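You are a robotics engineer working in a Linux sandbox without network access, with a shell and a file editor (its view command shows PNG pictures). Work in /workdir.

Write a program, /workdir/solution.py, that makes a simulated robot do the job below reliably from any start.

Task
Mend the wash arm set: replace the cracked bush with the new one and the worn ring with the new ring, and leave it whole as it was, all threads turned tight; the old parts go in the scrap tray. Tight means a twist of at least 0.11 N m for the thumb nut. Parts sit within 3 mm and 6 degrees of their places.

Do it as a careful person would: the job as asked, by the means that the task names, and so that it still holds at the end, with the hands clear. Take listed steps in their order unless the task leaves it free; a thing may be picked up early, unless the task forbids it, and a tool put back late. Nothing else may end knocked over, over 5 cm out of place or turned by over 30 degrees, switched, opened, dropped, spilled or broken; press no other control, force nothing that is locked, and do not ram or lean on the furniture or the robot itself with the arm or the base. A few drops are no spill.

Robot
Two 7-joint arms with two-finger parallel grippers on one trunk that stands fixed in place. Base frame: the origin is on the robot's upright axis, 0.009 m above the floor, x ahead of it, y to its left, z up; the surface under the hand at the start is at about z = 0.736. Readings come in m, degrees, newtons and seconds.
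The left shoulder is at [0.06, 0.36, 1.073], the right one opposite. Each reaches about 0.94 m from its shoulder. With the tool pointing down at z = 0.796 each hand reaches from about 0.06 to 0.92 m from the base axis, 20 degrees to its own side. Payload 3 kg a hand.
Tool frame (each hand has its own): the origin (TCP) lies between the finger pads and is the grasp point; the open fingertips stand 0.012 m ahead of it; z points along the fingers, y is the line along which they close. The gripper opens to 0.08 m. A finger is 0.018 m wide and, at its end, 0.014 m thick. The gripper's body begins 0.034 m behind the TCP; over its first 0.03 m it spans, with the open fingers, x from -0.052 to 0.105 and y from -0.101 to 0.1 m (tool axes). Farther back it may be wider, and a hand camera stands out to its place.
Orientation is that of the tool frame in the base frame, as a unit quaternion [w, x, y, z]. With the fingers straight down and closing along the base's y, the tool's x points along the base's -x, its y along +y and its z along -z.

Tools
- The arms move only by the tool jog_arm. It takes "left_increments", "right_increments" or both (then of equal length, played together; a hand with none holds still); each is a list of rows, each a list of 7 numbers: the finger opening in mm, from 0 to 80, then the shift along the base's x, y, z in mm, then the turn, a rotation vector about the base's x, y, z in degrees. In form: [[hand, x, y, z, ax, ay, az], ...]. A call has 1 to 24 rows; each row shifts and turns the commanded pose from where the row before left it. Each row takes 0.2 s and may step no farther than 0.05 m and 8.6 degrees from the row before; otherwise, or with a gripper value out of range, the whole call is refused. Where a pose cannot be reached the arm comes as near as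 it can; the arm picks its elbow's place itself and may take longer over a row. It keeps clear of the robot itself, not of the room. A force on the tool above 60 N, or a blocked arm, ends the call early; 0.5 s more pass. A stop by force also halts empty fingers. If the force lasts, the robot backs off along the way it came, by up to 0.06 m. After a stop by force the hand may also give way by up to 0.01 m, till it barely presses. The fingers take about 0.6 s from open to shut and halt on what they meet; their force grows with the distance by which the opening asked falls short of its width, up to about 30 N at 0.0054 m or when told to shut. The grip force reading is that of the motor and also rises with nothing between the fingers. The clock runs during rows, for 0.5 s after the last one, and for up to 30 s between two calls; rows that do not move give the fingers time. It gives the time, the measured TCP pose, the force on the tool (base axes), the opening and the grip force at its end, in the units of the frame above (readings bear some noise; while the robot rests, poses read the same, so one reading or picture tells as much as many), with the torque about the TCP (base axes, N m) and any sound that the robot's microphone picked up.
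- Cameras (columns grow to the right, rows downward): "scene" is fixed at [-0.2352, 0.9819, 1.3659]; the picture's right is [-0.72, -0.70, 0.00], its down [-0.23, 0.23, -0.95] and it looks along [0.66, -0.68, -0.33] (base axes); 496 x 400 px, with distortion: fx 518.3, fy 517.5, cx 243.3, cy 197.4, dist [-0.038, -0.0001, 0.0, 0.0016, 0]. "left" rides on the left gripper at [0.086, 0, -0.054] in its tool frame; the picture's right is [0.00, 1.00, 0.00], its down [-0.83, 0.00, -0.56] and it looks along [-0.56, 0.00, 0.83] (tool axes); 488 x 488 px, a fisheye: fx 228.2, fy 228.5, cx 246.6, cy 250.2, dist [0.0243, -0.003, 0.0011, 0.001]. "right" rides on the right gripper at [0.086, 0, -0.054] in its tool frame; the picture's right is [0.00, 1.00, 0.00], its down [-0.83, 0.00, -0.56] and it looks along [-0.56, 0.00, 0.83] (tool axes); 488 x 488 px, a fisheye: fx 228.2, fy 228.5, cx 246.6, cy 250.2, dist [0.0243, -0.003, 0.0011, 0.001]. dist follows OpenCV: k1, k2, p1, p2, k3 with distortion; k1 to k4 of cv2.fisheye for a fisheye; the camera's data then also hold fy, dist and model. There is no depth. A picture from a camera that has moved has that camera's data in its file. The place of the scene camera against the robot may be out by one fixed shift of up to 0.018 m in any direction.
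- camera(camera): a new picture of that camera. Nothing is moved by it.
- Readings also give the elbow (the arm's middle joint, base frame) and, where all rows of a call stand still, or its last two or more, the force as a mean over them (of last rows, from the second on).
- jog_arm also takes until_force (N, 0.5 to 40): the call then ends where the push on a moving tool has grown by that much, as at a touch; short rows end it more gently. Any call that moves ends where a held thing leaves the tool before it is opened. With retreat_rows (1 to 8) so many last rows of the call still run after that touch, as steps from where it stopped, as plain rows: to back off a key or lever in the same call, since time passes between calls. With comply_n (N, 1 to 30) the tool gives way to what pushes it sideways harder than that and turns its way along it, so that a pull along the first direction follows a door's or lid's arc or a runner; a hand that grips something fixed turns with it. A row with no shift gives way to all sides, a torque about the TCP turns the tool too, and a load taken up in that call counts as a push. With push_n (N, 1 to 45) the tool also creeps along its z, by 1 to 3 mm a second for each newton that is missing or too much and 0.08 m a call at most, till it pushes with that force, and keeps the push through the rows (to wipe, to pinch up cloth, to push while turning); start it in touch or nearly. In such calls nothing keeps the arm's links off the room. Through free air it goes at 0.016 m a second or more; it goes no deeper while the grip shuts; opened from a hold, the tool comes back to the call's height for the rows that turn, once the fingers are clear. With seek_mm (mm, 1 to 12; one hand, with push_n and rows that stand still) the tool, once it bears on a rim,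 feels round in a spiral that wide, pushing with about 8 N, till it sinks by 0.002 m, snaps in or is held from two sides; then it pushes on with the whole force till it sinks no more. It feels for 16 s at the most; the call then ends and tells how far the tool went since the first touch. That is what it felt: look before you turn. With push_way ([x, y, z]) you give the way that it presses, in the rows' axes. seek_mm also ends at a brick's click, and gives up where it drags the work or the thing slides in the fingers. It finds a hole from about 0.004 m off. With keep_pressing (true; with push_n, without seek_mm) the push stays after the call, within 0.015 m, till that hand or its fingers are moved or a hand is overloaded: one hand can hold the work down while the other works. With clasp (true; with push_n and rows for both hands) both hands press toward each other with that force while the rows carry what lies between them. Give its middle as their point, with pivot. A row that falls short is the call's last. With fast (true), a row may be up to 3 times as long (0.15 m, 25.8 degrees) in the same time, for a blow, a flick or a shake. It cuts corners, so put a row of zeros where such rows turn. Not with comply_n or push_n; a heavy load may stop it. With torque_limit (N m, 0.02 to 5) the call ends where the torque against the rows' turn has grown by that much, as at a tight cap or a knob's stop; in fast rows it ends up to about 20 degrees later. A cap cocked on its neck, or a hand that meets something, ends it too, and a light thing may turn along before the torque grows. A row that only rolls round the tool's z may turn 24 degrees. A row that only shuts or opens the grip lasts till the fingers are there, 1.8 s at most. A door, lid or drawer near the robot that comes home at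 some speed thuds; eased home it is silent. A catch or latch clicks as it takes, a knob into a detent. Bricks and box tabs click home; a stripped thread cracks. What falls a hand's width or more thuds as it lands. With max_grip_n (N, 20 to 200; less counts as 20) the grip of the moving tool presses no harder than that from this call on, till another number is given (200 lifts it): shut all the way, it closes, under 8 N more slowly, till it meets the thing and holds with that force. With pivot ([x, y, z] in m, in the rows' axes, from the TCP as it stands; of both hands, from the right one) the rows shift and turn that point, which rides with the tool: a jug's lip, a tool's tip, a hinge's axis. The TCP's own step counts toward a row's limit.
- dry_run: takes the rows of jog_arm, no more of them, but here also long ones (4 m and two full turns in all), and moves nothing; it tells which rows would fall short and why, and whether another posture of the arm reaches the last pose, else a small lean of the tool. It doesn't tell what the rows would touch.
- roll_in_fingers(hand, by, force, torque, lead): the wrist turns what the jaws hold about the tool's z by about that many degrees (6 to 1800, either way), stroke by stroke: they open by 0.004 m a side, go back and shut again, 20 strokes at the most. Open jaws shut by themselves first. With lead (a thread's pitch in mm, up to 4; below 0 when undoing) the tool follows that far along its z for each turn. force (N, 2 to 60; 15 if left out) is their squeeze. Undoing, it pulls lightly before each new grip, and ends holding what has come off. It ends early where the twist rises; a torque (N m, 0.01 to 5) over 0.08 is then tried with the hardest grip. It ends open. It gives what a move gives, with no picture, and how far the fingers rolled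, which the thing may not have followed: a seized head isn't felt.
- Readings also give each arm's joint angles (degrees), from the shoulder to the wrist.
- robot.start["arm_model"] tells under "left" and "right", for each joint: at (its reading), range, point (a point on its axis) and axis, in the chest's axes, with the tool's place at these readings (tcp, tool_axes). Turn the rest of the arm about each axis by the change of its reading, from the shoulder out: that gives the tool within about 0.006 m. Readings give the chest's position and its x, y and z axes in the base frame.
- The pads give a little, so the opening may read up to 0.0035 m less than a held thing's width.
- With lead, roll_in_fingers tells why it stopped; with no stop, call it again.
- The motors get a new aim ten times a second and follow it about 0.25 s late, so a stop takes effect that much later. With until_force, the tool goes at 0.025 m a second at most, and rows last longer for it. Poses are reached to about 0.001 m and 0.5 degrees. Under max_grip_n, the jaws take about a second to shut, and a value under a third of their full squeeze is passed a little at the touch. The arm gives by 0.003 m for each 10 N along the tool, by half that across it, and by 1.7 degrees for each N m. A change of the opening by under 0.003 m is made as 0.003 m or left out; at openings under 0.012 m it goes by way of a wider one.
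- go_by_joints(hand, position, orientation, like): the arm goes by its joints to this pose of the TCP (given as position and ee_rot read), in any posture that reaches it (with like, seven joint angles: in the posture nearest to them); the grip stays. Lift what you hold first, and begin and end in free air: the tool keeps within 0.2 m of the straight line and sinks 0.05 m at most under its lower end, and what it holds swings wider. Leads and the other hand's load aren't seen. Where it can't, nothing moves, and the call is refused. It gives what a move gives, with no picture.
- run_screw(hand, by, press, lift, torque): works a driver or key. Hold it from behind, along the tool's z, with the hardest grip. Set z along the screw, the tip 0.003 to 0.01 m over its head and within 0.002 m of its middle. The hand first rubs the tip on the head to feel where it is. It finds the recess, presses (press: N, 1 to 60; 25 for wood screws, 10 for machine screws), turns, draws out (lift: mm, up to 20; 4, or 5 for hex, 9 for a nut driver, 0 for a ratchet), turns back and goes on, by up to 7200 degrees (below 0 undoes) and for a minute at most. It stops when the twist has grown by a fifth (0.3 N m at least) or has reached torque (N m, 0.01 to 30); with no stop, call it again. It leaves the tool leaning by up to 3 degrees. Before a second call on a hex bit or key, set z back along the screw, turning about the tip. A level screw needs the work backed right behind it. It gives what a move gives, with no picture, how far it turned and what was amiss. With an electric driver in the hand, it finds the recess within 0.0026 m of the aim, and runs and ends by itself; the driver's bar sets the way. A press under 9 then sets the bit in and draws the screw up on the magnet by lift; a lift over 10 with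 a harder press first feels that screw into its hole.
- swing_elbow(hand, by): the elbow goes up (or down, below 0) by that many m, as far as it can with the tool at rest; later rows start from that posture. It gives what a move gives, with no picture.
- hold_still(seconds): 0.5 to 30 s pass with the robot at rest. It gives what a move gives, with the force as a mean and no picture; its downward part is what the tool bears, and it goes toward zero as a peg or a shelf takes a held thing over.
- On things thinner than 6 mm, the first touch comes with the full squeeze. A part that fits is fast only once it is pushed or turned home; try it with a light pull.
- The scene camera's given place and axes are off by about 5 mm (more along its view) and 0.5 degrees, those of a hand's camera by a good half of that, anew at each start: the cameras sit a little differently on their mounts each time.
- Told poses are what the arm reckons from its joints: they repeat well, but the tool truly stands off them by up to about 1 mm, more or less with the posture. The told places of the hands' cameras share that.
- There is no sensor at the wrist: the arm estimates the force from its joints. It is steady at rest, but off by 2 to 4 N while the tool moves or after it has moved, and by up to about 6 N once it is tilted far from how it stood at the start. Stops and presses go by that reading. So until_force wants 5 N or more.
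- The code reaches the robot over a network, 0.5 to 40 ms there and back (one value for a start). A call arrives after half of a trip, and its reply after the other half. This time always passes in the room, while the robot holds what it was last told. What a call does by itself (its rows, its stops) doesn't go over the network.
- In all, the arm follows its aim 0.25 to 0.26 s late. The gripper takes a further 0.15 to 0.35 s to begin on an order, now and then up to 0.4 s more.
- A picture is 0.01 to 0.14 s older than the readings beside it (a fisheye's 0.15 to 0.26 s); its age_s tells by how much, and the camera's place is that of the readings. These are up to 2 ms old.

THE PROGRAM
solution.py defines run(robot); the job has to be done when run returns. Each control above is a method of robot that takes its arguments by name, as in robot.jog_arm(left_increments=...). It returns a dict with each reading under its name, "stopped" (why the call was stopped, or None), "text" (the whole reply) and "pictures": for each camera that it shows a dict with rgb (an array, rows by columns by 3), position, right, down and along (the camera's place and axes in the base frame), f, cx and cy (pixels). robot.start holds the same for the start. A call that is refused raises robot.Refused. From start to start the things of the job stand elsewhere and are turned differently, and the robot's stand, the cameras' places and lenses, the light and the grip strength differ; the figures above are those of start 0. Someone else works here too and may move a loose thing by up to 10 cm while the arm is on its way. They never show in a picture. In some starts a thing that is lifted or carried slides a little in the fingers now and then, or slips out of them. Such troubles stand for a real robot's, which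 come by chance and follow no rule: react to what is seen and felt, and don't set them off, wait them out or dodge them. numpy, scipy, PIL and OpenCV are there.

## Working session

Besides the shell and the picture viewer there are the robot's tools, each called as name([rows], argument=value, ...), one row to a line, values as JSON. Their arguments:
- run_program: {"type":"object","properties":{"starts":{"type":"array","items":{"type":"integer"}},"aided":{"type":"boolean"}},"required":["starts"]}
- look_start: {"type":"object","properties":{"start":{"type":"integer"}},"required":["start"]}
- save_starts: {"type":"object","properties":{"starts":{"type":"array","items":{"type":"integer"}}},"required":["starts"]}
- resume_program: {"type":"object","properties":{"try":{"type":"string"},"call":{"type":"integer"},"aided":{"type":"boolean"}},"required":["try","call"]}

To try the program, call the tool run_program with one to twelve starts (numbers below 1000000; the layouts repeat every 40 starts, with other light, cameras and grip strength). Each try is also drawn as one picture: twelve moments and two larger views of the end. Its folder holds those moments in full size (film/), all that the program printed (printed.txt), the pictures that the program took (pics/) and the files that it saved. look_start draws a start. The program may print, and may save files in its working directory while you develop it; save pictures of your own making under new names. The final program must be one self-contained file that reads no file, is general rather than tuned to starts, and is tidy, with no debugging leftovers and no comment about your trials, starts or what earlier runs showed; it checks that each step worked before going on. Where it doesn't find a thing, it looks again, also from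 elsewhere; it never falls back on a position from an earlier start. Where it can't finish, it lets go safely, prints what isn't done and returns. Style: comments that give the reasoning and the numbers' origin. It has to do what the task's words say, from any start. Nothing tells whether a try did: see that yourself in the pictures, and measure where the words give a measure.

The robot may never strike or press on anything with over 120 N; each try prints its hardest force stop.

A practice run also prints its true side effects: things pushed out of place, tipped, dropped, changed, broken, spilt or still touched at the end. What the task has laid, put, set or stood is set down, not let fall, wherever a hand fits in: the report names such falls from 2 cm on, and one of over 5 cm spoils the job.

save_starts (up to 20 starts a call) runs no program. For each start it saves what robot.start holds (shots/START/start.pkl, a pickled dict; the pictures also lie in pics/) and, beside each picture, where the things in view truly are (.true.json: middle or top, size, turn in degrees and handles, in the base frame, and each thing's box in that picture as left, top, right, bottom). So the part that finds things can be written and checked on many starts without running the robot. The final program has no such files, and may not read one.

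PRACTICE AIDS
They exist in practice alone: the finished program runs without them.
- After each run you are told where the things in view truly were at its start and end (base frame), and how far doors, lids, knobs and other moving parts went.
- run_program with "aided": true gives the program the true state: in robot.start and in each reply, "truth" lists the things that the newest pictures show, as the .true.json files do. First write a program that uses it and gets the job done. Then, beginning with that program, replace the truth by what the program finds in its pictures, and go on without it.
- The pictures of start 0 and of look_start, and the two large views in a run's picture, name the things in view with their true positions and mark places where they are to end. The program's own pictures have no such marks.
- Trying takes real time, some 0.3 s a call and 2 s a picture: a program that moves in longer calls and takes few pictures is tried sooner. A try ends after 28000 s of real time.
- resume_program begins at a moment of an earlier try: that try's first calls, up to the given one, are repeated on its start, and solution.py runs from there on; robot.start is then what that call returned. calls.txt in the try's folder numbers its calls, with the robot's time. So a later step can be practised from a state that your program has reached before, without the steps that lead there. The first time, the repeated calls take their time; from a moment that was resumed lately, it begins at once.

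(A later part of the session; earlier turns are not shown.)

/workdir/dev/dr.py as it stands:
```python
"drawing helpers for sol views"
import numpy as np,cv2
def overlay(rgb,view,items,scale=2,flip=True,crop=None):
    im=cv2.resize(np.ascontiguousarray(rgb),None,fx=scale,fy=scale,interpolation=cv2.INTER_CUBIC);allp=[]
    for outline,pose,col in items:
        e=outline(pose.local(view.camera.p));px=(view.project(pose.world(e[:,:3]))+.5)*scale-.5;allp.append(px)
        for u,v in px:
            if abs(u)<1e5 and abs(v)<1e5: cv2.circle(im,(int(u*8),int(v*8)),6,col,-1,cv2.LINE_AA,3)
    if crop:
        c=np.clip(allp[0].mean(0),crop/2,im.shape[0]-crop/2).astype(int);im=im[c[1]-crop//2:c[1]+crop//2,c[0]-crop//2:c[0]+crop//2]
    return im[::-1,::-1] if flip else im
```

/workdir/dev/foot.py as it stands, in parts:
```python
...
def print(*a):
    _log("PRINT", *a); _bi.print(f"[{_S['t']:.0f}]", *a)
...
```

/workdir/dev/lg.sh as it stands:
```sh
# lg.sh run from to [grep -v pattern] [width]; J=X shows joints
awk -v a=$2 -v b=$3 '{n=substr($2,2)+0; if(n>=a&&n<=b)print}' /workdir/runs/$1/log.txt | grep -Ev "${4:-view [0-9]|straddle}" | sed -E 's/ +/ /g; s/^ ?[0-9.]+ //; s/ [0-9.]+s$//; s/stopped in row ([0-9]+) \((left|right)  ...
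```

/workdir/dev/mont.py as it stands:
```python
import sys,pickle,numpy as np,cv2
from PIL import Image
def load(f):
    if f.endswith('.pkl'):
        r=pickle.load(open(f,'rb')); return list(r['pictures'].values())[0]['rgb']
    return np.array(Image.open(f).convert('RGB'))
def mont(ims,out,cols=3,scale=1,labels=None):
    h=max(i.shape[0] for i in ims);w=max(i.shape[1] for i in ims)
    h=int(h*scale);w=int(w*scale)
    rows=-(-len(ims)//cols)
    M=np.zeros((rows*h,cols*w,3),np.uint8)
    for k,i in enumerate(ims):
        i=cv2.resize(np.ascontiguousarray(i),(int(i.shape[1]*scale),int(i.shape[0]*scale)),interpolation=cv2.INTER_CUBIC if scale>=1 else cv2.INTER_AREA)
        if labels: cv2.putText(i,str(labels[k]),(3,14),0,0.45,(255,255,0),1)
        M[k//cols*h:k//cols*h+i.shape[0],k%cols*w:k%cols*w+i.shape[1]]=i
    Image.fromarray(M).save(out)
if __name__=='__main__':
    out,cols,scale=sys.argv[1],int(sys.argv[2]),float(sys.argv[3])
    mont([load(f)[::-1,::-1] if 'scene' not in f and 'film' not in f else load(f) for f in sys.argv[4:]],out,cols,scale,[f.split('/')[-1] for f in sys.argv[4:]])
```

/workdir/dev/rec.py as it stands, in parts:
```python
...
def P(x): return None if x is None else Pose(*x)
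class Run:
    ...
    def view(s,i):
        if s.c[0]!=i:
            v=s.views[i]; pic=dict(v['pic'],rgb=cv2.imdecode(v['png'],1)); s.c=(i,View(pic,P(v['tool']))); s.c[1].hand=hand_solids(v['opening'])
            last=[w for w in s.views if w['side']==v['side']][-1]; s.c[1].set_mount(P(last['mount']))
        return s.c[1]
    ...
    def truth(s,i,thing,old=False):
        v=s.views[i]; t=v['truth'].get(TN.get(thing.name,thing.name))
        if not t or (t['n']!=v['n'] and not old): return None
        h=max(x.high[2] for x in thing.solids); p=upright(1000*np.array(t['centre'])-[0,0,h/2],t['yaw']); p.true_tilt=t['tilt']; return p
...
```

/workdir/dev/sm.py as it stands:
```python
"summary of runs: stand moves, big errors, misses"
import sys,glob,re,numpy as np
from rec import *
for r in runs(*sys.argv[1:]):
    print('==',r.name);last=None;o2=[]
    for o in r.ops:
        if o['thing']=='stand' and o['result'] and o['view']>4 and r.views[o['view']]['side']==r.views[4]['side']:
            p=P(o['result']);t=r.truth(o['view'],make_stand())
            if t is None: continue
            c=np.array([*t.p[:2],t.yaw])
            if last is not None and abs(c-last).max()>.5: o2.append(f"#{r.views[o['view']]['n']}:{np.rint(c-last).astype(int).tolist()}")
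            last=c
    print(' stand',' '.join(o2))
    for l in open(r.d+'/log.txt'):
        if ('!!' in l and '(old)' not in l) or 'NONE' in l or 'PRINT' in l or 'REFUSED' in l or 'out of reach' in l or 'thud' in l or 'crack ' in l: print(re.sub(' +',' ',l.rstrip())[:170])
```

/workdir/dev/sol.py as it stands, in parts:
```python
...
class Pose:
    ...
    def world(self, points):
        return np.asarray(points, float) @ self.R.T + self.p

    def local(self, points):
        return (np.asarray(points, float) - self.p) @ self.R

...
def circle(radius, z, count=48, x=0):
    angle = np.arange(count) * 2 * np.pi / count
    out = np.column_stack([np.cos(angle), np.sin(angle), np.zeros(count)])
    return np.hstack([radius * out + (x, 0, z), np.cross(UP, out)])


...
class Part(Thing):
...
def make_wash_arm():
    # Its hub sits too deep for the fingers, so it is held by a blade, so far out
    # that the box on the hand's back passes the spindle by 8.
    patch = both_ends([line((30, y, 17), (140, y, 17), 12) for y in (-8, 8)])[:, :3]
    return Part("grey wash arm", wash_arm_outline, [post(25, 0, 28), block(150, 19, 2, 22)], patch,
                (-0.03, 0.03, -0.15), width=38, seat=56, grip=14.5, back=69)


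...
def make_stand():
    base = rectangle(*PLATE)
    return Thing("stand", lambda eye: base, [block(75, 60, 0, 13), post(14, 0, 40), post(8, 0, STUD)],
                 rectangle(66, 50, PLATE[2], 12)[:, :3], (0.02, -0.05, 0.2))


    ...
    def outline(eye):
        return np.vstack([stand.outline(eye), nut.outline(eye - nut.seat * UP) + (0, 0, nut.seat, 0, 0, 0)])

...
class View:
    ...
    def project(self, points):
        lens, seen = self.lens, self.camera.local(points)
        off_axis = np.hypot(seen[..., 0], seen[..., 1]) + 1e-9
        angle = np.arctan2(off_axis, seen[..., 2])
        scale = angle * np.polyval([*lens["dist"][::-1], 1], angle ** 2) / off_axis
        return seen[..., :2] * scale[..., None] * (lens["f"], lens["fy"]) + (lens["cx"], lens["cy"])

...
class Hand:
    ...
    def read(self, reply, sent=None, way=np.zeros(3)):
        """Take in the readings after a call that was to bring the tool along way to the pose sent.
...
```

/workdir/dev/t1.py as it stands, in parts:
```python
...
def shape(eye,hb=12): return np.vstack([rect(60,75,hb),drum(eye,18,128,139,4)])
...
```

```bash
cd /workdir/dev && python3 - <<'E'
s=open('sm.py').read()
s=s.replace("        if ('!!' in l","        if float(l.split()[0] if l[:6].strip().replace('.','').isdigit() else 99)<25 and ' see ' in l: continue\n        if ('!!' in l").replace(" or 'PRINT' in l"," or ('PRINT' in l and 'Done' not in l)").replace("[:170]","[:140]")
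s=s.replace("abs(c-last).max()>.5","abs(c-last).max()>1.5")
open('sm.py','w').write(s)
E
cd /workdir; sh dev/lg.sh 016_start20 150 200 "straddle|see stand|view [0-9]|see (steel|grey|thumb|new)|lift" 150 | head -90
```

```text
#150 r 7 [ 0 0 -134.8 0 0 0 ] -> [ 725.5 -146. 785.1] o 40.3 F [ 1.9 -1.2 -0.8] 
#151 r 2 [ 0 -0.1 -22. 0 0 0 ] {uf: 7} -> [ 726. -146.1 771.1] o 40.3 F [-2.1 -2.4 4.3] STOP2 force on the tool changed by as much as was asked; the c
#152 r 1 [0 0 0 0 0 0.] -> [ 725.9 -146.2 771. ] o 54.3 F [-0.7 -1.1 0 ] 
#153 r 4 [ 0 0 149.8 0 0 0 ] -> [ 725.5 -146.7 920.7] o 54.3 F [-0.2 -1.7 -1.4] 
#154 see cracked bush v36 g1 s 0.94 vis 1.00 [ 725.4 -146.9 754.8] err [-0.7 -0.8 -0.2] tilt 0.6/0
#154 > pick_up cracked bush right 0
#156 r 1 [ 0 -0.3 0 0 0 -0.1] -> [ 725.5 -146.7 920.6] o 62.4 F [-0.5 -2. 0.4] 
#157 see scrap tray v37 g1 s 0.77 vis 1.00 [ 622.1 -250.5 754.9] err [-1.9 0.5 -0.1] yaw 0.1
#157 see worn ring v37 g1 s 0.84 vis 1.00 [ 610.2 -236.9 759. ] err [-0.8 0.1 0 ] tilt 0.3/0
#157 see cracked bush v37 g1 s 0.94 vis 1.00 [ 725.4 -146.9 754.8] err [-0.6 -0.9 -0.2] tilt 0.6/0
#157 see cracked bush v37 g1 s 0.93 vis 1.00 [ 725.3 -146.8 754.9] err [-0.7 -0.8 -0.1]
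#158 r 5 [ -0.1 0 -94.5 0 0 0 ] -> [ 726. -146.4 826.1] o 62.4 F [ 1.3 -2.2 0.5] 
#159 see cracked bush v38 g1 s 0.87 vis 1.00 [ 725.5 -146.4 754.9] err [-0.5 -0.4 -0.1] tilt 0.4/0
#159 see cracked bush v38 g1 s 0.86 vis 1.00 [ 725.5 -146.3 754.9] err [-0.5 -0.3 -0.1]
#159 > descend right 18
#160 r 2 [ 0.1 0.4 -36.9 0 0 0 ] -> [ 725.7 -146.1 788.7] o 62.4 F [-0.2 -1.8 0 ] 
#161 r 1 [ 0 0 -17.9 0 0 0.1] {uf: 7} -> [ 726. -146.2 771.3] o 62.4 F [-1.1 -1.4 -1.4] 
#162 r 1 [0 0 0 0 0 0.] -> [ 726. -146.2 771.3] o 40.3 F [-1.1 -1.6 -1.6] 
#163 r 5 [ 0 0 149.5 0 0 0 ] -> [ 725.8 -146.7 919.8] o 40.3 F [-1. -1.5 -0.1] 
#163 > carry_to right 8
#165 r 4 [-113.8 -91. 0.2 0 0 30.1] -> [ 611.8 -237.2 920.6] o 40.3 F [-0.9 -0.9 -0.5] 
#166 see cracked bush v39 g23 s 0.67 vis 1.00 [ 611.4 -237.4 903.7] err [ 0.4 0.5 -0.3] tilt 0.4/0
#166 see scrap tray v39 g1 s 0.62 vis 1.00 [ 622.8 -252.5 754.9] err [-1.2 -1.5 -0.1] yaw 0.2
#166 see scrap tray v39 g7 s 0.62 vis 1.00 [ 622.8 -252.5 754.9] err [-1.2 -1.5 -0.1] yaw 0.2
#166 see worn ring v39 g1 s 0.92 vis 1.00 [ 610.3 -237.2 758.9] err [-0.7 -0.3 -0.1] tilt 0.3/0
#166 > set_down right 8
#167 r 7 [ 0 0 -130.7 0 0 0 ] -> [ 611.7 -237.4 789.9] o 40.3 F [ 0.6 -1.7 -0.5] 
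#168 r 2 [ 0 0 -22.1 0 0 0 ] {uf: 7} -> [ 611.8 -237. 789.4] o 40.3 F [ 0.6 -1.4 -0.8] STOP1 force on the tool changed by as much as was asked; the co
#169 see cracked bush v40 g23 s 0.65 vis 1.00 [ 611.9 -237.1 772.9] err [-0.1 0.9 -0.1] tilt 0.2/0
#170 r 2 [ 0 0 -21.4 0 0 0 ] {uf: 7} -> [ 612. -236.5 789.2] o 40.3 F [ 0.4 -1.7 0.5] STOP1 force on the tool changed by as much as was asked; the com
#171 see cracked bush v41 g23 s 0.66 vis 1.00 [ 611.9 -236.7 773.1] err [-0.1 0.3 0.1] tilt 0.2/0
#172 r 2 [ 0 0 -21.2 0 0 0 ] {uf: 7} -> [ 612.5 -236.9 789.3] o 40.3 F [-0.7 -1.6 1. ] STOP1 force on the tool changed by as much as was asked; the co
#173 see cracked bush v42 g23 s 0.65 vis 1.00 [ 612.5 -237.1 773. ] err [-0.5 -0.1 0 ] tilt 0.3/0
#173 PRINT Trying again: the cracked bush did not come to stand at the height expected.
#173 > recover cracked bush
#174 r 5 [ 0 0 131.6 0 0 0 ] -> [ 611.1 -237.7 919.6] o 40.3 F [-0.5 -0.7 -0.2] 
#174 > lay_down right left 47
#174 > carry_to right 12
#176 r 5 [ 71.2 155.1 0.2 0 -0.1 -30 ] -> [682.5 -82.1 920.2] o 40.3 F [-1. -2.2 0.1] 
#177 see cracked bush v43 g23 s 0.57 vis 1.00 [682.5 -82.1 904.2] err [ 0.5 -0.1 0.2] tilt 0.5/0
#177 see scrap tray v43 g1 s 0.74 vis 1.00 [ 622.4 -251.6 754.9] err [-1.6 -0.6 -0.1] yaw 0.1
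#177 see worn ring v43 g1 s 0.89 vis 1.00 [ 610.2 -237.4 758.9] err [-0.8 -0.4 -0.1] tilt 0.2/0
#177 > set_down right 12
#178 r 7 [ 0 0 -135.1 0 0 0 ] -> [682.9 -81.7 785.7] o 40.3 F [-0.1 0.4 0.9] 
#179 r 2 [ 0 -0.1 -22.2 0 0 0 ] {uf: 7} -> [683.4 -81.8 771.1] o 40.3 F [ 1. -2.5 1.7] STOP2 force on the tool changed by as much as was asked; the co
#180 r 1 [0 0 0 0 0 0.] -> [682.4 -81.8 771. ] o 54.3 F [ 0.1 -1.8 1.7] 
#181 r 4 [ 0 0 149.8 0 0 0 ] -> [682.4 -82.7 920.2] o 54.3 F [-0.7 1.2 -0.7] 
#182 see cracked bush v44 g1 s 0.94 vis 1.00 [682. -82.5 754.8] err [0 -0.4 -0.2] tilt 0.7/0
#182 > pick_up cracked bush right 0
#184 r 4 [-0.7 -0.1 0.1 0 0 29.9] -> [682.4 -82.6 920.3] o 62.2 F [ 0.9 -2.1 -0.6] 
#185 see scrap tray v45 g1 s 0.71 vis 0.74 [ 622.5 -250.8 754.9] err [-1.5 0.2 -0.1] yaw 0.3
#185 see worn ring v45 g1 s 0.85 vis 1.00 [ 610.2 -237.2 758.8] err [-0.8 -0.1 -0.2] tilt 0.4/0
#185 see cracked bush v45 g1 s 0.93 vis 1.00 [681.9 -82.5 754.7] err [-0.1 -0.6 -0.3] tilt 0.3/0
#185 see cracked bush v45 g1 s 0.93 vis 1.00 [681.8 -82.6 754.9] err [-0.2 -0.6 -0.1]
#186 r 5 [ -0.3 -0.1 -94.4 0 0 0 ] -> [681.5 -82.3 826.4] o 62.2 F [ 0.3 -1.1 0.5] 
#187 see cracked bush v46 g1 s 0.92 vis 1.00 [682.2 -82.2 754.8] err [ 0.2 -0.2 -0.2] tilt 0.3/0
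#187 see cracked bush v46 g1 s 0.91 vis 1.00 [682.1 -82.2 754.9] err [ 0.1 -0.2 -0.1]
#187 > descend right 18
#188 r 2 [ 0.3 0.3 -37. 0 0 0 ] -> [681.9 -81.8 789.4] o 62.2 F [ 0.2 -2.1 -0.1] 
#189 r 1 [ 0 -0.1 -18. 0 0 0 ] {uf: 7} -> [682.1 -81.8 770.9] o 62.2 F [ 0.4 -4. -0.5] 
#190 r 1 [0 0 0 0 0 0.] -> [682. -82.2 770.9] o 40.3 F [-1.6 -2.1 0.4] 
#191 r 5 [ 0 0 149.5 0 0 0 ] -> [681.5 -82.7 920.3] o 40.3 F [ 0.2 -1.6 -0.9] 
#191 > carry_to right 8
#191 > lay_down right right 0
#191 > carry_to right 12
#193 r 4 [ 72.5 -6.8 0.1 -0.1 0 -30 ] -> [754.1 -88.1 921.4] o 40.3 F [ 0.3 -0.6 -0.4] 
#194 see cracked bush v47 g23 s 0.60 vis 0.99 [754.4 -88.4 904.7] err [ 0.5 0.6 -0.3] tilt 0.2/0
#194 see worn ring v47 g1 s 0.85 vis 1.00 [ 610 -237. 759.1] err [-0.9 0 0.1] tilt 0.3/0
#194 > set_down right 12
#195 r 7 [ 0 0 -135.7 0 0 0 ] -> [754.3 -88.7 785.3] o 40.3 F [-0.1 -2.1 2. ] 
#196 r 2 [ 0 0 -22.1 0 0 0 ] {uf: 7} -> [755. -88.2 771.1] o 40.3 F [-0.5 -2.1 0.4] STOP2 force on the tool changed by as much as was asked; the comma
#197 r 1 [0 0 0 0 0 0.] -> [754.3 -89.2 771.1] o 54.3 F [ 0.3 -2.8 -0.2] 
#198 r 4 [ 0 0 149.8 0 0 0 ] -> [754. -88.9 920.2] o 54.3 F [ 0.4 -1.7 -0.2] 
#199 see cracked bush v48 g1 s 0.93 vis 1.00 [754.9 -89.1 754.8] err [-0.1 -0.1 -0.2] tilt 0.4/0
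#199 > pick_up cracked bush right 0
```

```bash
cd /workdir; grep -E "#(26[4-9]|27[0-9]|28[0-2]) " runs/016_start22/log.txt | grep -v "view [0-9]\|straddle" | sed -E "s/ +/ /g; s/\{'head.*//; s/J \[.*//" | cut -c1-330; echo; grep -h "roll " runs/016_start{2,8,19,30}/log.txt | sed -E "s/ +/ /g; s/J \[.*//; s/\[0. 0. 0. 0. 0. 0.\]//; s/\{'hand.*'by'//; s/'torque.*M//" | cut -c1-260
```

```text
 408.0 #264 jog_ r 13 [ 0. 0. -0.9 -0. -0.2 -264. ] {'torque_limit': 0.3} -> [714.8 -61.1 892.6] o 35.1 F [ 0.1 1. -0.6] M [0.26, -0.1, 0.07] 
 411.6 #265 jog_ r 13 [ 0. 0. 0. 0. 0.2 264. ] -> [714.8 -61.2 892.7] o 48.0 F [ 0.1 -0.5 -0.9] M [0.07, 0.11, 0.14] 
 411.6 #266 see stand v67 g1 s 0.76 vis 0.48 [714.2 -60.9 752.8] err [-0.8 0.1 0.3] yaw 0.3 tilt 0.0/0 0.01s
 411.6 #266 see thumb nut v67 g1 s 0.72 vis 1.00 [714.7 -61.2 876.5] err [-0.3 -0.2 0.5] tilt 0.0/0 0.01s
 415.6 #267 jog_ r 13 [ 0. 0. -0.9 -0. -0.2 -264. ] {'torque_limit': 0.3} -> [714.8 -61.3 891.4] o 34.3 F [-1. -0.1 -1.2] M [-0.16, -0.08, 0.09] 
 419.1 #268 jog_ r 13 [ 0. 0. 0. 0. 0.2 264. ] -> [714.4 -61.4 891. ] o 47.6 F [-0.7 0.2 -0.6] M [0.18, -0.04, 0.06] 
 419.1 #269 see stand v68 g1 s 0.75 vis 0.49 [714.1 -61.1 752.8] err [-0.9 -0.1 0.3] yaw 0.3 tilt 0.0/0 0.01s
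 419.1 #269 see thumb nut v68 g1 s 0.73 vis 1.00 [714.7 -61.3 875.6] err [-0.3 -0.3 0.6] tilt 0.0/0 0.01s
 423.2 #270 jog_ r 13 [ 0. 0. -0.9 -0. -0.2 -264. ] {'torque_limit': 0.3} -> [715. -61.1 889.9] o 34.3 F [-0.4 0.2 -1.6] M [-0.04, 0.05, 0.06] 
 426.9 #271 jog_ r 13 [ 0. 0. 0. 0. 0.2 264. ] -> [714.9 -61.1 889.8] o 48.4 F [-0.6 0.3 -1. ] M [0.06, -0.02, 0.06] 
 426.9 #272 see stand v69 g1 s 0.76 vis 0.49 [714.4 -60.9 752.8] err [-0.6 0.1 0.3] yaw 0.3 tilt 0.0/0 0.01s
 426.9 #272 see thumb nut v69 g1 s 0.71 vis 1.00 [714.7 -61.3 874.3] err [-0.3 -0.3 0.3] tilt 0.0/0 0.01s
 445.6 #273 roll r 1 [0 0 0 0 0 0] {'hand': 'right', 'by': 360, 'torque': 0.25, 'lead': 1.25} -> [715.5 -60.9 889.3] o 54.6 F [-0.5 -0.1 -0.5] M [0.15, 0.15, 0.03] the twist at the wrist rose to the torque asked for 
 446.8 #274 jog_ r 1 [0. 0. 0. 0. 0. 0.] -> [714.5 -60.9 889.4] o 47.6 F [ 0.1 0.6 -1.3] M [0.16, 0.2, 0.02] 
 447.5 #275 jog_ r 1 [ 0. 0. 0. 0.3 -0.1 0. ] -> [714.5 -60.9 889.4] o 47.6 F [ 0.1 0.6 -1.3] M [0.16, 0.21, 0.02] 
 447.5 #276 see stand v70 g1 NONE [(0.25, 0.45)] 0.01s
 447.5 #276 see stand v70 g7 s 0.76 vis 0.45 [714.6 -60.5 752.8] err [-0.4 1.5 0.3] yaw 0.6 tilt 0.0/0 0.05s
 447.5 #276 see thumb nut v70 g1 s 0.72 vis 1.00 [714.4 -60.9 873.7] err [-0.6 1.1 0.7] tilt 0.0/0 0.01s
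 461.9 #277 roll r 1 [0 0 0 0 0 0] {'hand': 'right', 'by': 12, 'torque': 0.25, 'lead': 1.25} -> [715. -61.1 889.7] o 54.6 F [-1.5 0.4 -1.3] M [0.08, -0.08, -0.09] the twist at the wrist rose to the torque asked for 
 463.0 #278 jog_ r 1 [0. 0. 0. 0. 0. 0.] -> [715. -61. 889.7] o 47.6 F [-1.5 0.4 -1.3] M [0.08, -0.08, -0.09] 
 463.8 #279 jog_ r 1 [ 0. 0. 0. -0.5 0.3 0. ] -> [714.3 -61.9 889.2] o 47.6 F [-0.6 0.7 -1.1] M [-0.03, 0.1, 0.02] 
 463.8 #280 see stand v71 g1 s 0.83 vis 0.43 [714.8 -61.2 752.8] err [-0.2 0.8 0.3] yaw 0.5 tilt 0.0/0 0.01s
 463.8 #280 see thumb nut v71 g1 s 0.70 vis 1.00 [714.6 -61.3 873.5] err [-0.4 0.7 0.5] tilt 0.0/0 0.01s
 465.0 #281 jog_ r 1 [ 0. 0. 29.2 0. 0. -0. ] -> [714.3 -61.6 918.4] o 47.6 F [-0.1 0. -2. ] M [0.17, 0.01, -0.03] 
 465.0 #282 see stand v72 g1 s 0.85 vis 0.64 [714.8 -61. 752.8] err [-0.2 1. 0.3] yaw 0.6 tilt 0.0/0 0.01s
 465.0 #282 see thumb nut v72 g1 s 0.79 vis 1.00 [714.6 -61.3 873.7] err [-0.4 0.7 0.7] tilt 0.0/0 0.01s
 465.0 #282 > line_up steel rinse arm

 446.5 #267 roll l 1 [0 0 0 0 0 0] : 360,  [-0.14, -0.13, -0.03] the twist at the wrist rose to the torque asked for 
 462.2 #271 roll l 1 [0 0 0 0 0 0] : 12,  [-0.08, -0.26, -0.14] the twist at the wrist rose to the torque asked for 
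 494.9 #273 roll l 1 [0 0 0 0 0 0] : 360,  [-0.12, 0.05, 0.02] the twist at the wrist rose to the torque asked for 
 510.8 #277 roll l 1 [0 0 0 0 0 0] : 12,  [0.02, 0.1, -0.04] the twist at the wrist rose to the torque asked for 
 470.2 #276 roll l 1 [0 0 0 0 0 0] : 360,  [-0.12, 0.18, -0.05] the twist at the wrist rose to the torque asked for 
 487.3 #281 roll l 1 [0 0 0 0 0 0] : 12,  [-0.18, 0.33, -0.06] the twist at the wrist rose to the torque asked for 
 447.3 #264 roll r 1 [0 0 0 0 0 0] : 360,  [0.05, 0.01, 0.01] the twist at the wrist rose to the torque asked for 
 463.4 #269 roll r 1 [0 0 0 0 0 0] : 12,  [0.0, -0.09, 0.04] the twist at the wrist rose to the torque asked for 
```

```bash
cd /workdir; for s in 22 2 8 19 30 35; do echo -n "$s: "; sed -n '1,/> lift/p' runs/016_start$s/log.txt | grep -E "jog_ . 13" | grep -c "o 3"; done; grep -E "^ *27[37][ .:]" -A1 runs/016_start22/calls.txt | cut -c1-400; ls runs/016_start22; sh dev/lg.sh 016_start35 183 192 "straddle|view [0-9]|see (steel|thumb|new)" 190;  sh dev/lg.sh 016_start17 163 173 "straddle|view [0-9]|see (steel|thumb)" 190
```

```text
22: 9
2: 9
8: 9
19: 9
30: 9
35: 9
273 445.6 s roll_in_fingers
274 446.8 s jog_arm
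--
277 461.9 s roll_in_fingers
278 463.0 s jog_arm
calls.txt
film
film.png
log.txt
pics
printed.txt
rec.pkl
solution.py
#183 r 6 [ 147. -179.5 0 0.5 -1.3 0 ] -> [791. -36.9 922.5] o 28.6 F [-0.5 1.4 2. ] 
#184 see stand v44 g1 s 0.88 vis 0.75 [791.6 -35.3 756.8] err [-0.4 0.7 0.3] yaw -0.4
#185 r 2 [ -0.3 -0.6 -11.7 -0.1 0.3 0 ] -> [791.3 -36.3 911.8] o 28.6 F [-0.3 -0.9 1.4] 
#186 r 3 [ -0.1 -0.1 -56.1 -0.2 0.4 0 ] {uf: 7} -> [791.3 -35.9 875.7] o 28.6 F [1.6 0.5 1.4] STOP3 force on the tool changed by as much as was asked; the commanded pose now lies on the row'
#187 r 1 [0 0 0 0 0 0] {'push_n': 8, 'push_way': [0, 0, -1], 'seek_mm': 4} -> [786.7 -36.5 856.5] o 28.6 F [ 1.5 -0.6 3.3] stopped in row 1 (right hand): it sank and bears again, or is held 
#188 r 1 [ 0 0 -1.5 -0.4 0.4 0 ] {uf: 7} -> [786.9 -36.6 856.6] o 28.6 F [ 2. -0.1 5.9] 
#189 r 1 [0 0 0 0 0 0.] -> [786.9 -36.6 856.4] o 44.5 F [ 0.2 -1.6 1.5] 
#190 r 3 [ 0 0 67.7 0.1 -0.2 0 ] -> [786.7 -37.3 922.3] o 44.5 F [ 1. -0.4 1.3] 
#191 see stand v45 g1 s 0.89 vis 0.75 [786.6 -36. 756.8] err [-0.4 0 0.3] yaw 0.3
#191 > mount steel rinse arm
#191 > pick_up steel rinse arm right 0
#163 l 5 [ 0 0 149.5 0 0 0 ] -> [716.2 228.7 911.4] o 40.9 F [-0.3 -1.2 -0.4] 
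#163 > thread new bush
#165 l 8 [ 76.2 -177.1 0 0 0 -61.7] -> [792.8 51.3 912.5] o 40.9 F [ 0 -1.1 -0.5] 
#166 see stand v39 g1 s 0.79 vis 0.51 [796.3 52.4 745.7] err [1.3 0.4 0.2] yaw 0.7
#166 see new bush v39 g23 s 0.74 vis 1.00 [795.5 52.3 895.2] err [-0.5 0.4 0.2] tilt 0.2/0
#167 l 2 [ 0.1 -0.2 -11.8 0 0 0 ] -> [792.6 51.3 900.8] o 40.9 F [-1.7 -1. 0.2] 
#168 l 6 [ 0.1 0 -100.1 0 0 0 ] {uf: 7} -> [793.4 51.9 880.8] o 40.9 F [-0.5 -2.5 -0.2] STOP2 force on the tool changed by as much as was asked 
#169 l 1 [0 0 0 0 0 0] {'push_n': 8, 'push_way': [0, 0, -1], 'seek_mm': 4} -> [795.8 60.3 802.8] o 40.9 F [-7.9 5.1 4.6] {'the left tool went since the first touch': [0.0025, 0.0089, -0.0001
#170 l 1 [ 0 0 -2.9 -0.2 0.1 0 ] {uf: 7} -> [796. 60.1 802.8] o 40.9 F [-9.3 6.1 9.5] 
#171 l 1 [0 0 0 0 0 0.] -> [795.7 59.9 802.8] o 56.0 F [-0.7 -1.8 -1.2] 
#172 l 4 [ 0 0 111.7 0 0 0 ] -> [797.4 58.3 908. ] o 56.0 F [-0.5 -2.7 -1.5] 
#173 see stand v40 g1 s 0.62 vis 0.78 [799.3 57.1 745.7] err [ 1.3 -3.9 0.2] yaw 0.0
#173 see stand v40 g7 s 0.82 vis 0.77 [798.6 61.5 745.7] err [0.6 0.5 0.2] yaw 0.0
#173 see new bush v40 g1 s 0.68 vis 0.71 [798.7 61.1 785.2] err [0.7 1.1 0.2]
#173 > lay_ready new ring
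```

```bash
cd /workdir/dev; python3 - <<'E'
from rec import *
for n in ('016_start22','016_start2'):
    r=Run(n);o=[]
    for i,v in enumerate(r.views):
        t=v['truth'].get('thumb nut');s=v['truth'].get('service stand')
        if t and s and t['n']==v['n'] and t['centre'][2]>.85: o.append(f"{i}:{(t['yaw']-s['yaw'])%360:.0f}/{1000*t['centre'][2]:.0f}")
    print(n,' '.join(o))
E
python3 -c "
import cv2
a=cv2.imread('/workdir/runs/016_start17/film.png');print(a.shape);cv2.imwrite('/tmp/a.png',a[a.shape[0]//2:])"
```

```text
016_start22 2:0/882 3:0/882 4:0/882 5:0/882 6:20/883 7:284/883 8:189/884 9:93/885 10:357/886 11:262/887 12:166/888 13:71/889 14:335/890 15:63/912 61:130/911 62:226/889 63:322/888 64:58/887 65:306/887 66:42/886 67:138/885 68:234/884 69:330/883 70:132/882 71:130/882 72:130/882 73:130/882 74:130/882
016_start2 2:0/889 3:0/889 4:0/889 5:0/889 6:20/889 7:284/890 8:188/891 9:93/892 10:357/893 11:261/893 12:165/894 13:70/895 14:333/896 15:88/918 58:238/918 59:335/895 60:71/894 61:167/894 62:263/893 63:359/892 64:123/891 65:219/890 66:104/890 67:237/889 68:238/889 69:238/889 70:238/889 71:238/889
(1000, 1280, 3)
```

View /tmp/a.png

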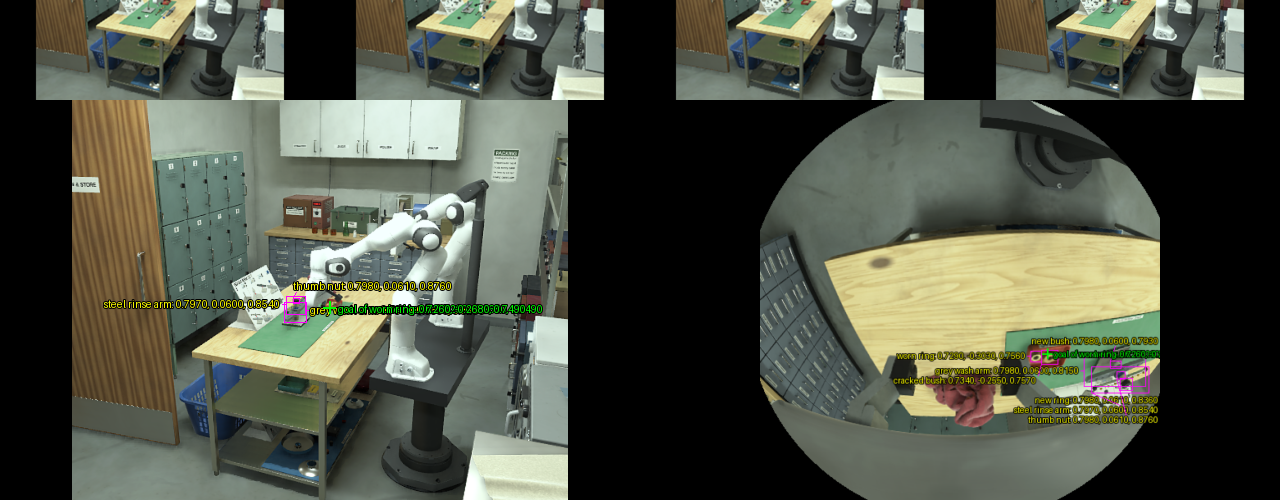

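```bash
cd /workdir/dev; python3 - <<'E'
from rec import *
r=Run('016_start3')
ims=[];lab=[]
for i in (40,47,57):
    v=r.view(i); th=make_stand(); tp=r.truth(i,th,True)
    ims.append(overlay(v.lens['rgb'],v,[(th.outline,tp,(255,0,255))],1,crop=480));lab.append(str(i))
mont(ims,'/tmp/a.png',3,1,lab)
E
cd ..; grep -E "#(173|211|252) " runs/016_start3/log.txt | sed -E 's/ +/ /g' | cut -c1-140; grep -h "see stand" runs/016*/log.txt | grep -o "vis 0.[0-4][0-9]" | sort | uniq -c | tr '\n' ' '
```

```text
 283.1 #173 view 40 right
 283.1 #173 see stand v40 g1 s 0.64 vis 0.37 [721.5 -21.2 753.6] err [0.5 0.8 1.1] yaw -0.8 tilt 0.0/0 0.01s
 283.1 #173 see stand v40 g7 s 0.67 vis 0.32 [703.7 -35.5 753.6] err [-17.3 -13.5 1.1] yaw -89.9 tilt 0.0/0 !! 0.04s
 283.1 #173 see grey wash arm v40 g23 s 0.39 vis 0.30 [661.4 -11.9 928.3] err [-0.3 -0.1 -0.8] yaw -0.1 tilt 22.3/24 0.25s
 283.1 #173 > lay_down right right 0
 283.1 #173 > carry_to right 12
 363.7 #211 view 47 right
 363.7 #211 see stand v47 g1 s 0.62 vis 0.39 [722.2 -20.6 753.6] err [1.2 1.4 1.1] yaw -1.5 tilt 0.0/0 0.01s
 363.7 #211 see stand v47 g7 s 0.71 vis 0.33 [703.4 -35.3 753.6] err [-17.6 -13.3 1.1] yaw -89.8 tilt 0.0/0 !! 0.04s
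 363.7 #211 see grey wash arm v47 g23 NONE [(0.29, 0.33), (0.32, 0.38), (0.32, 0.49), (0.29, 0.52), (0.33, 0.31), (0.33, 0.33), (0.29, 0.38)
 363.7 #211 > lay_down right right 0
 363.7 #211 > carry_to right 12
 422.0 #252 view 57 right
 422.0 #252 see stand v57 g1 s 0.64 vis 0.36 [721.7 -20.9 753.6] err [0.7 1.1 1.1] yaw -0.9 tilt 0.0/0 0.01s
 422.0 #252 see stand v57 g7 s 0.66 vis 0.31 [704.1 -34.9 753.6] err [-16.9 -12.9 1.1] yaw 89.7 tilt 0.0/0 !! 0.04s
 422.0 #252 see grey wash arm v57 g23 s 0.39 vis 0.34 [658.9 -15.4 906. ] err [-0.1 -0.1 0. ] yaw -0.2 tilt 1.2/0 0.26s
 422.0 #252 PRINT Stopped: the spindle is out of reach. Not done: put the wash arm back; fit the new ring; put the rinse arm back; screw the
 422.0 #252 > withdraw
      1 vis 0.31       2 vis 0.32       2 vis 0.33       9 vis 0.36       4 vis 0.37       3 vis 0.38       5 vis 0.39       1 vis 0.42       2 vis 0.43      13 vis 0.44      36 vis 0.45       7 vis 0.46       9 vis 0.47      77 vis 0.48      60 vis 0.49 
```

View /tmp/a.png

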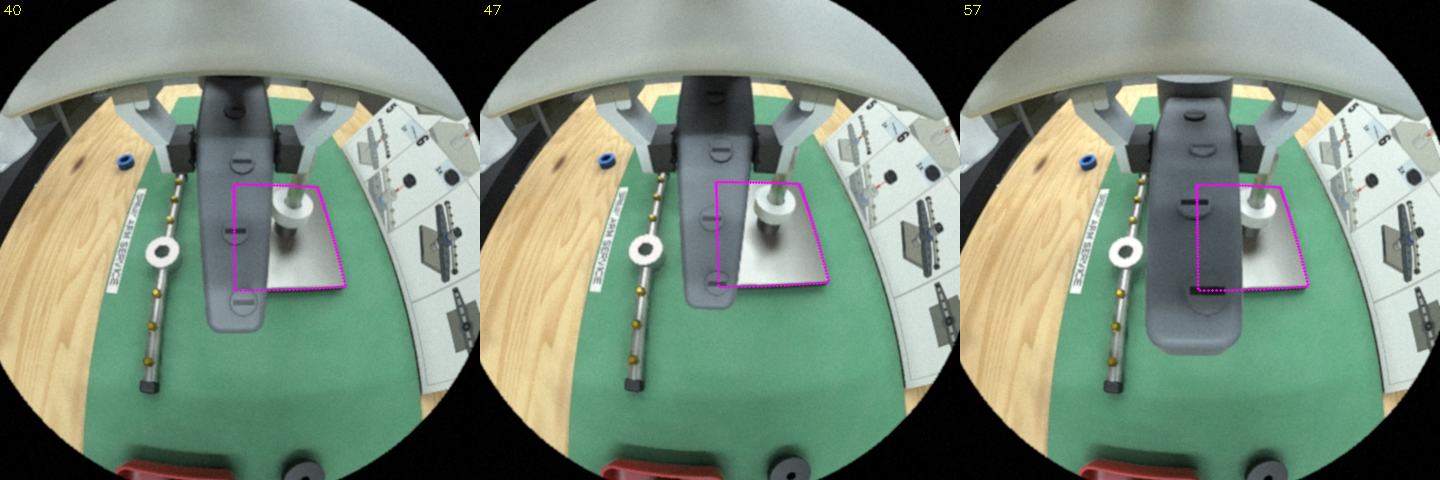

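```bash
cd /workdir; sh dev/lg.sh 016_start3 164 182 "straddle|view [0-9]|see (steel|thumb|new)" 200; echo; for s in 2 6 8 17 19 22 27 28 30 35; do grep -A9 "thread grey" runs/016_start$s/log.txt | grep -E "see stand|see grey|until" | sed -E 's/ +/ /g; s/.*see (.....).*err/\1/; s/tilt.*//; s/.*until_force.*F (\[[^]]*\]).*/F\1/' | tr '\n' ' '; echo; done
```

```text
#164 see stand v39 g1 s 0.71 vis 0.36 [720.5 -21.2 753.6] err [-0.5 0.8 1.1] yaw -0.1
#164 see grey wash arm v39 g23 s 0.49 vis 0.36 [661.5 -14.5 903.7] err [ 0.5 -2.5 1.7] yaw 0.1 tilt 0.2/0
#165 r 4 [ 59.5 -6.7 -12.9 0 0 -0.1] -> [713.8 -90.2 907.1] o 36.9 F [ 0 1.1 -0.4] 
#166 r 5 [ 0 0 -84.1 0 0 0 ] {uf: 7} -> [713.8 -91.3 885.5] o 36.9 F [-1.2 2.6 0.6] STOP2 force on the tool changed by as much as was asked; the commanded pose now lies on the row's line, as far along
#167 r 1 [0 0 0 0 0 0] {'push_n': 8, 'push_way': [0, 0, -1], 'seek_mm': 4} -> [714. -92. 854.1] o 36.7 F [-0.8 0.7 2.8] stopped in row 1 (right hand): it sank and bears again, or is held from two side
#168 r 3 [ 0 0 -41.4 0 0.4 0 ] {uf: 7} -> [714.5 -91.5 853.8] o 36.7 F [-2.1 1.1 1.2] STOP1 force on the tool changed by as much as was asked; the commanded pose now lies on the row's line, as far alo
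#168 > lift right
#169 r 2 [ 0 0 29.6 0 0 0 ] {uf: 12} -> [713.8 -91.8 883.2] o 36.7 F [-1.6 1.3 -1. ] 
#170 r 2 [ 0 0 36.2 0 0 0 ] -> [713.7 -92. 919.8] o 36.7 F [-1.8 1.4 0 ] 
#172 r 2 [-60.3 8.3 0 -8.1 0.9 -0.4] -> [653.7 -84. 919.8] o 36.7 F [-0.2 0.3 -0.6] 
#173 see stand v40 g1 s 0.64 vis 0.37 [721.5 -21.2 753.6] err [0.5 0.8 1.1] yaw -0.8
#173 see stand v40 g7 s 0.67 vis 0.32 [703.7 -35.5 753.6] err [-17.3 -13.5 1.1] yaw -89.9 !!
#173 see grey wash arm v40 g23 s 0.39 vis 0.30 [661.4 -11.9 928.3] err [-0.3 -0.1 -0.8] yaw -0.1 tilt 22.3/24
#173 > lay_down right right 0
#173 > carry_to right 12
#175 r 6 [-216. -67.7 0 0 0 0 ] -> [ 437.9 -152.2 919. ] o 36.7 F [-0.8 1.2 -0.5] 
#176 see grey wash arm v41 g23 s 0.38 vis 0.30 [445.1 -82.5 928.4] err [-0.6 -3.1 0.2] yaw -0.0 tilt 23.8/24
#176 see stand v41 g1 s 0.25 vis 0.83 [703.2 -35.6 753.6] err [-17.8 -13.6 1.1] yaw 89.5 !!
#176 see stand v41 g7 s 0.65 vis 0.83 [717.9 -21.3 753.6] err [-3.1 0.7 1.1] yaw -0.0
#176 see worn ring v41 g1 s 0.82 vis 1.00 [ 587. -280.2 757.4] err [-1. 1.8 0.4] tilt 0.5/0
#176 > set_down right 12
#177 r 6 [ 0 0 -108.1 0 0 0 ] -> [ 437.7 -151.7 811. ] o 36.7 F [-0.4 0.5 0.8] 
#178 r 5 [ 0 0 -80.7 0 0 0 ] {uf: 14} -> [ 437.8 -151.8 764.1] o 36.7 F [-0.8 0.6 3.6] STOP4 force on the tool changed by as much as was asked; the commanded pose now lies on the row's line, as far al
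#179 r 1 [0 0 0 0 0 0.] -> [ 437.8 -151.8 764. ] o 49.7 F [-0.5 0.9 2.9] 
#180 r 4 [ 0 0 155.5 0 0 0 ] -> [ 437.9 -151.7 919.1] o 49.7 F [-0.7 -0.3 1.3] 
#181 see grey wash arm v42 g1 s 0.61 vis 0.98 [445.5 -78.7 746.9] err [-0.5 0.3 -0.1] yaw 0.6
#181 see grey wash arm v42 g7 s 0.61 vis 0.98 [445.5 -78.6 746.9] err [-0.5 0.4 -0.1] yaw 0.6
#181 > pick_up grey wash arm right 0

stand [ 0.2 -0.3 0.1] yaw -0.4  grey  [ 0.5 0.5 -1. ] yaw 0.4  F[0. 2.2 2. ] 
stand [ 0.4 -0.4 0.5] yaw -0.4  grey  [0.2 0.2 0.5] yaw -0.6  F[-1.1 1.2 -0.7] 
stand [-0.4 1.4 0.3] yaw -0.4  grey  [ 1.1 1. -0.7] yaw 0.0  F[0.2 0.6 0.8] 
stand [1. 0.9 0.2] yaw -0.6  grey  [-0.3 1. 0.4] yaw -0.4  F[-1.5 -0.3 1.8] 
stand [ 0.5 -0. -0. ] yaw 0.4  grey  [-0.3 -0.3 -0.3] yaw -0.2  F[1.2 0.7 0.3] 
stand [-0.4 1.2 0.3] yaw 0.6  grey  [ 0.6 -1.5 1.4] yaw 0.4  F[-0.9 -1. 0.5] 
stand [ 0.7 -0.1 0.4] yaw 0.1  grey  [-0.9 1.4 0.5] yaw 0.2  F[-2. 3.6 0.7] 
stand [ 1.3 -1.5 -0.4] yaw 0.3  grey  [ 0.5 -1.5 -0.3] yaw 0.5  F[ 0.1 -0.7 -0.7] 
stand [-0.2 0.1 -0.4] yaw 0.1  grey  [ 0.4 -2.9 -3.3] yaw -0.7  F[-0.2 -1.5 1.3] F[ 0.6 -0.4 -0.3] 
stand [0.3 0.8 0.3] yaw -0.8  stand [0.3 0.8 0.3] yaw -0.8  grey  [-0.9 -1. 0.4] yaw -0.2  F[ 0.6 -0.8 4.4] 
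```

```bash
cd /workdir/dev; cat dr.py; python3 - <<'E'
from rec import *
ims=[];lab=[]
for n,i in (('016_start3',39),('016_start19',None)):
    r=Run(n)
    o=[o for o in r.ops if o['thing']=='grey wash arm' and o['caller']=='check_hold' and (i is None or o['view']==i)][-1]
    v=r.view(o['view']); th=make_wash_arm(); p=P(o['guesses'][0])
    im=cv2.resize(v.lens['rgb'],None,fx=3.5,fy=3.5,interpolation=cv2.INTER_CUBIC)
    e=th.outline(p.local(v.camera.p)); px=(v.project(p.world(e[:,:3]))+.5)*3.5-.5
    for x,y in px: cv2.circle(im,(int(x),int(y)),1,(255,255,0),-1)
    ims.append(im[:1450,560:1160]);lab.append(n)
mont(ims,'/tmp/a.png',2,1,lab)
E
```

```text
"drawing helpers for sol views"
import numpy as np,cv2
def overlay(rgb,view,items,scale=2,flip=True,crop=None):
    im=cv2.resize(np.ascontiguousarray(rgb),None,fx=scale,fy=scale,interpolation=cv2.INTER_CUBIC);allp=[]
    for outline,pose,col in items:
        e=outline(pose.local(view.camera.p));px=(view.project(pose.world(e[:,:3]))+.5)*scale-.5;allp.append(px)
        for u,v in px:
            if abs(u)<1e5 and abs(v)<1e5: cv2.circle(im,(int(u*8),int(v*8)),6,col,-1,cv2.LINE_AA,3)
    if crop:
        c=np.clip(allp[0].mean(0),crop/2,im.shape[0]-crop/2).astype(int);im=im[c[1]-crop//2:c[1]+crop//2,c[0]-crop//2:c[0]+crop//2]
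    return im[::-1,::-1] if flip else im
```

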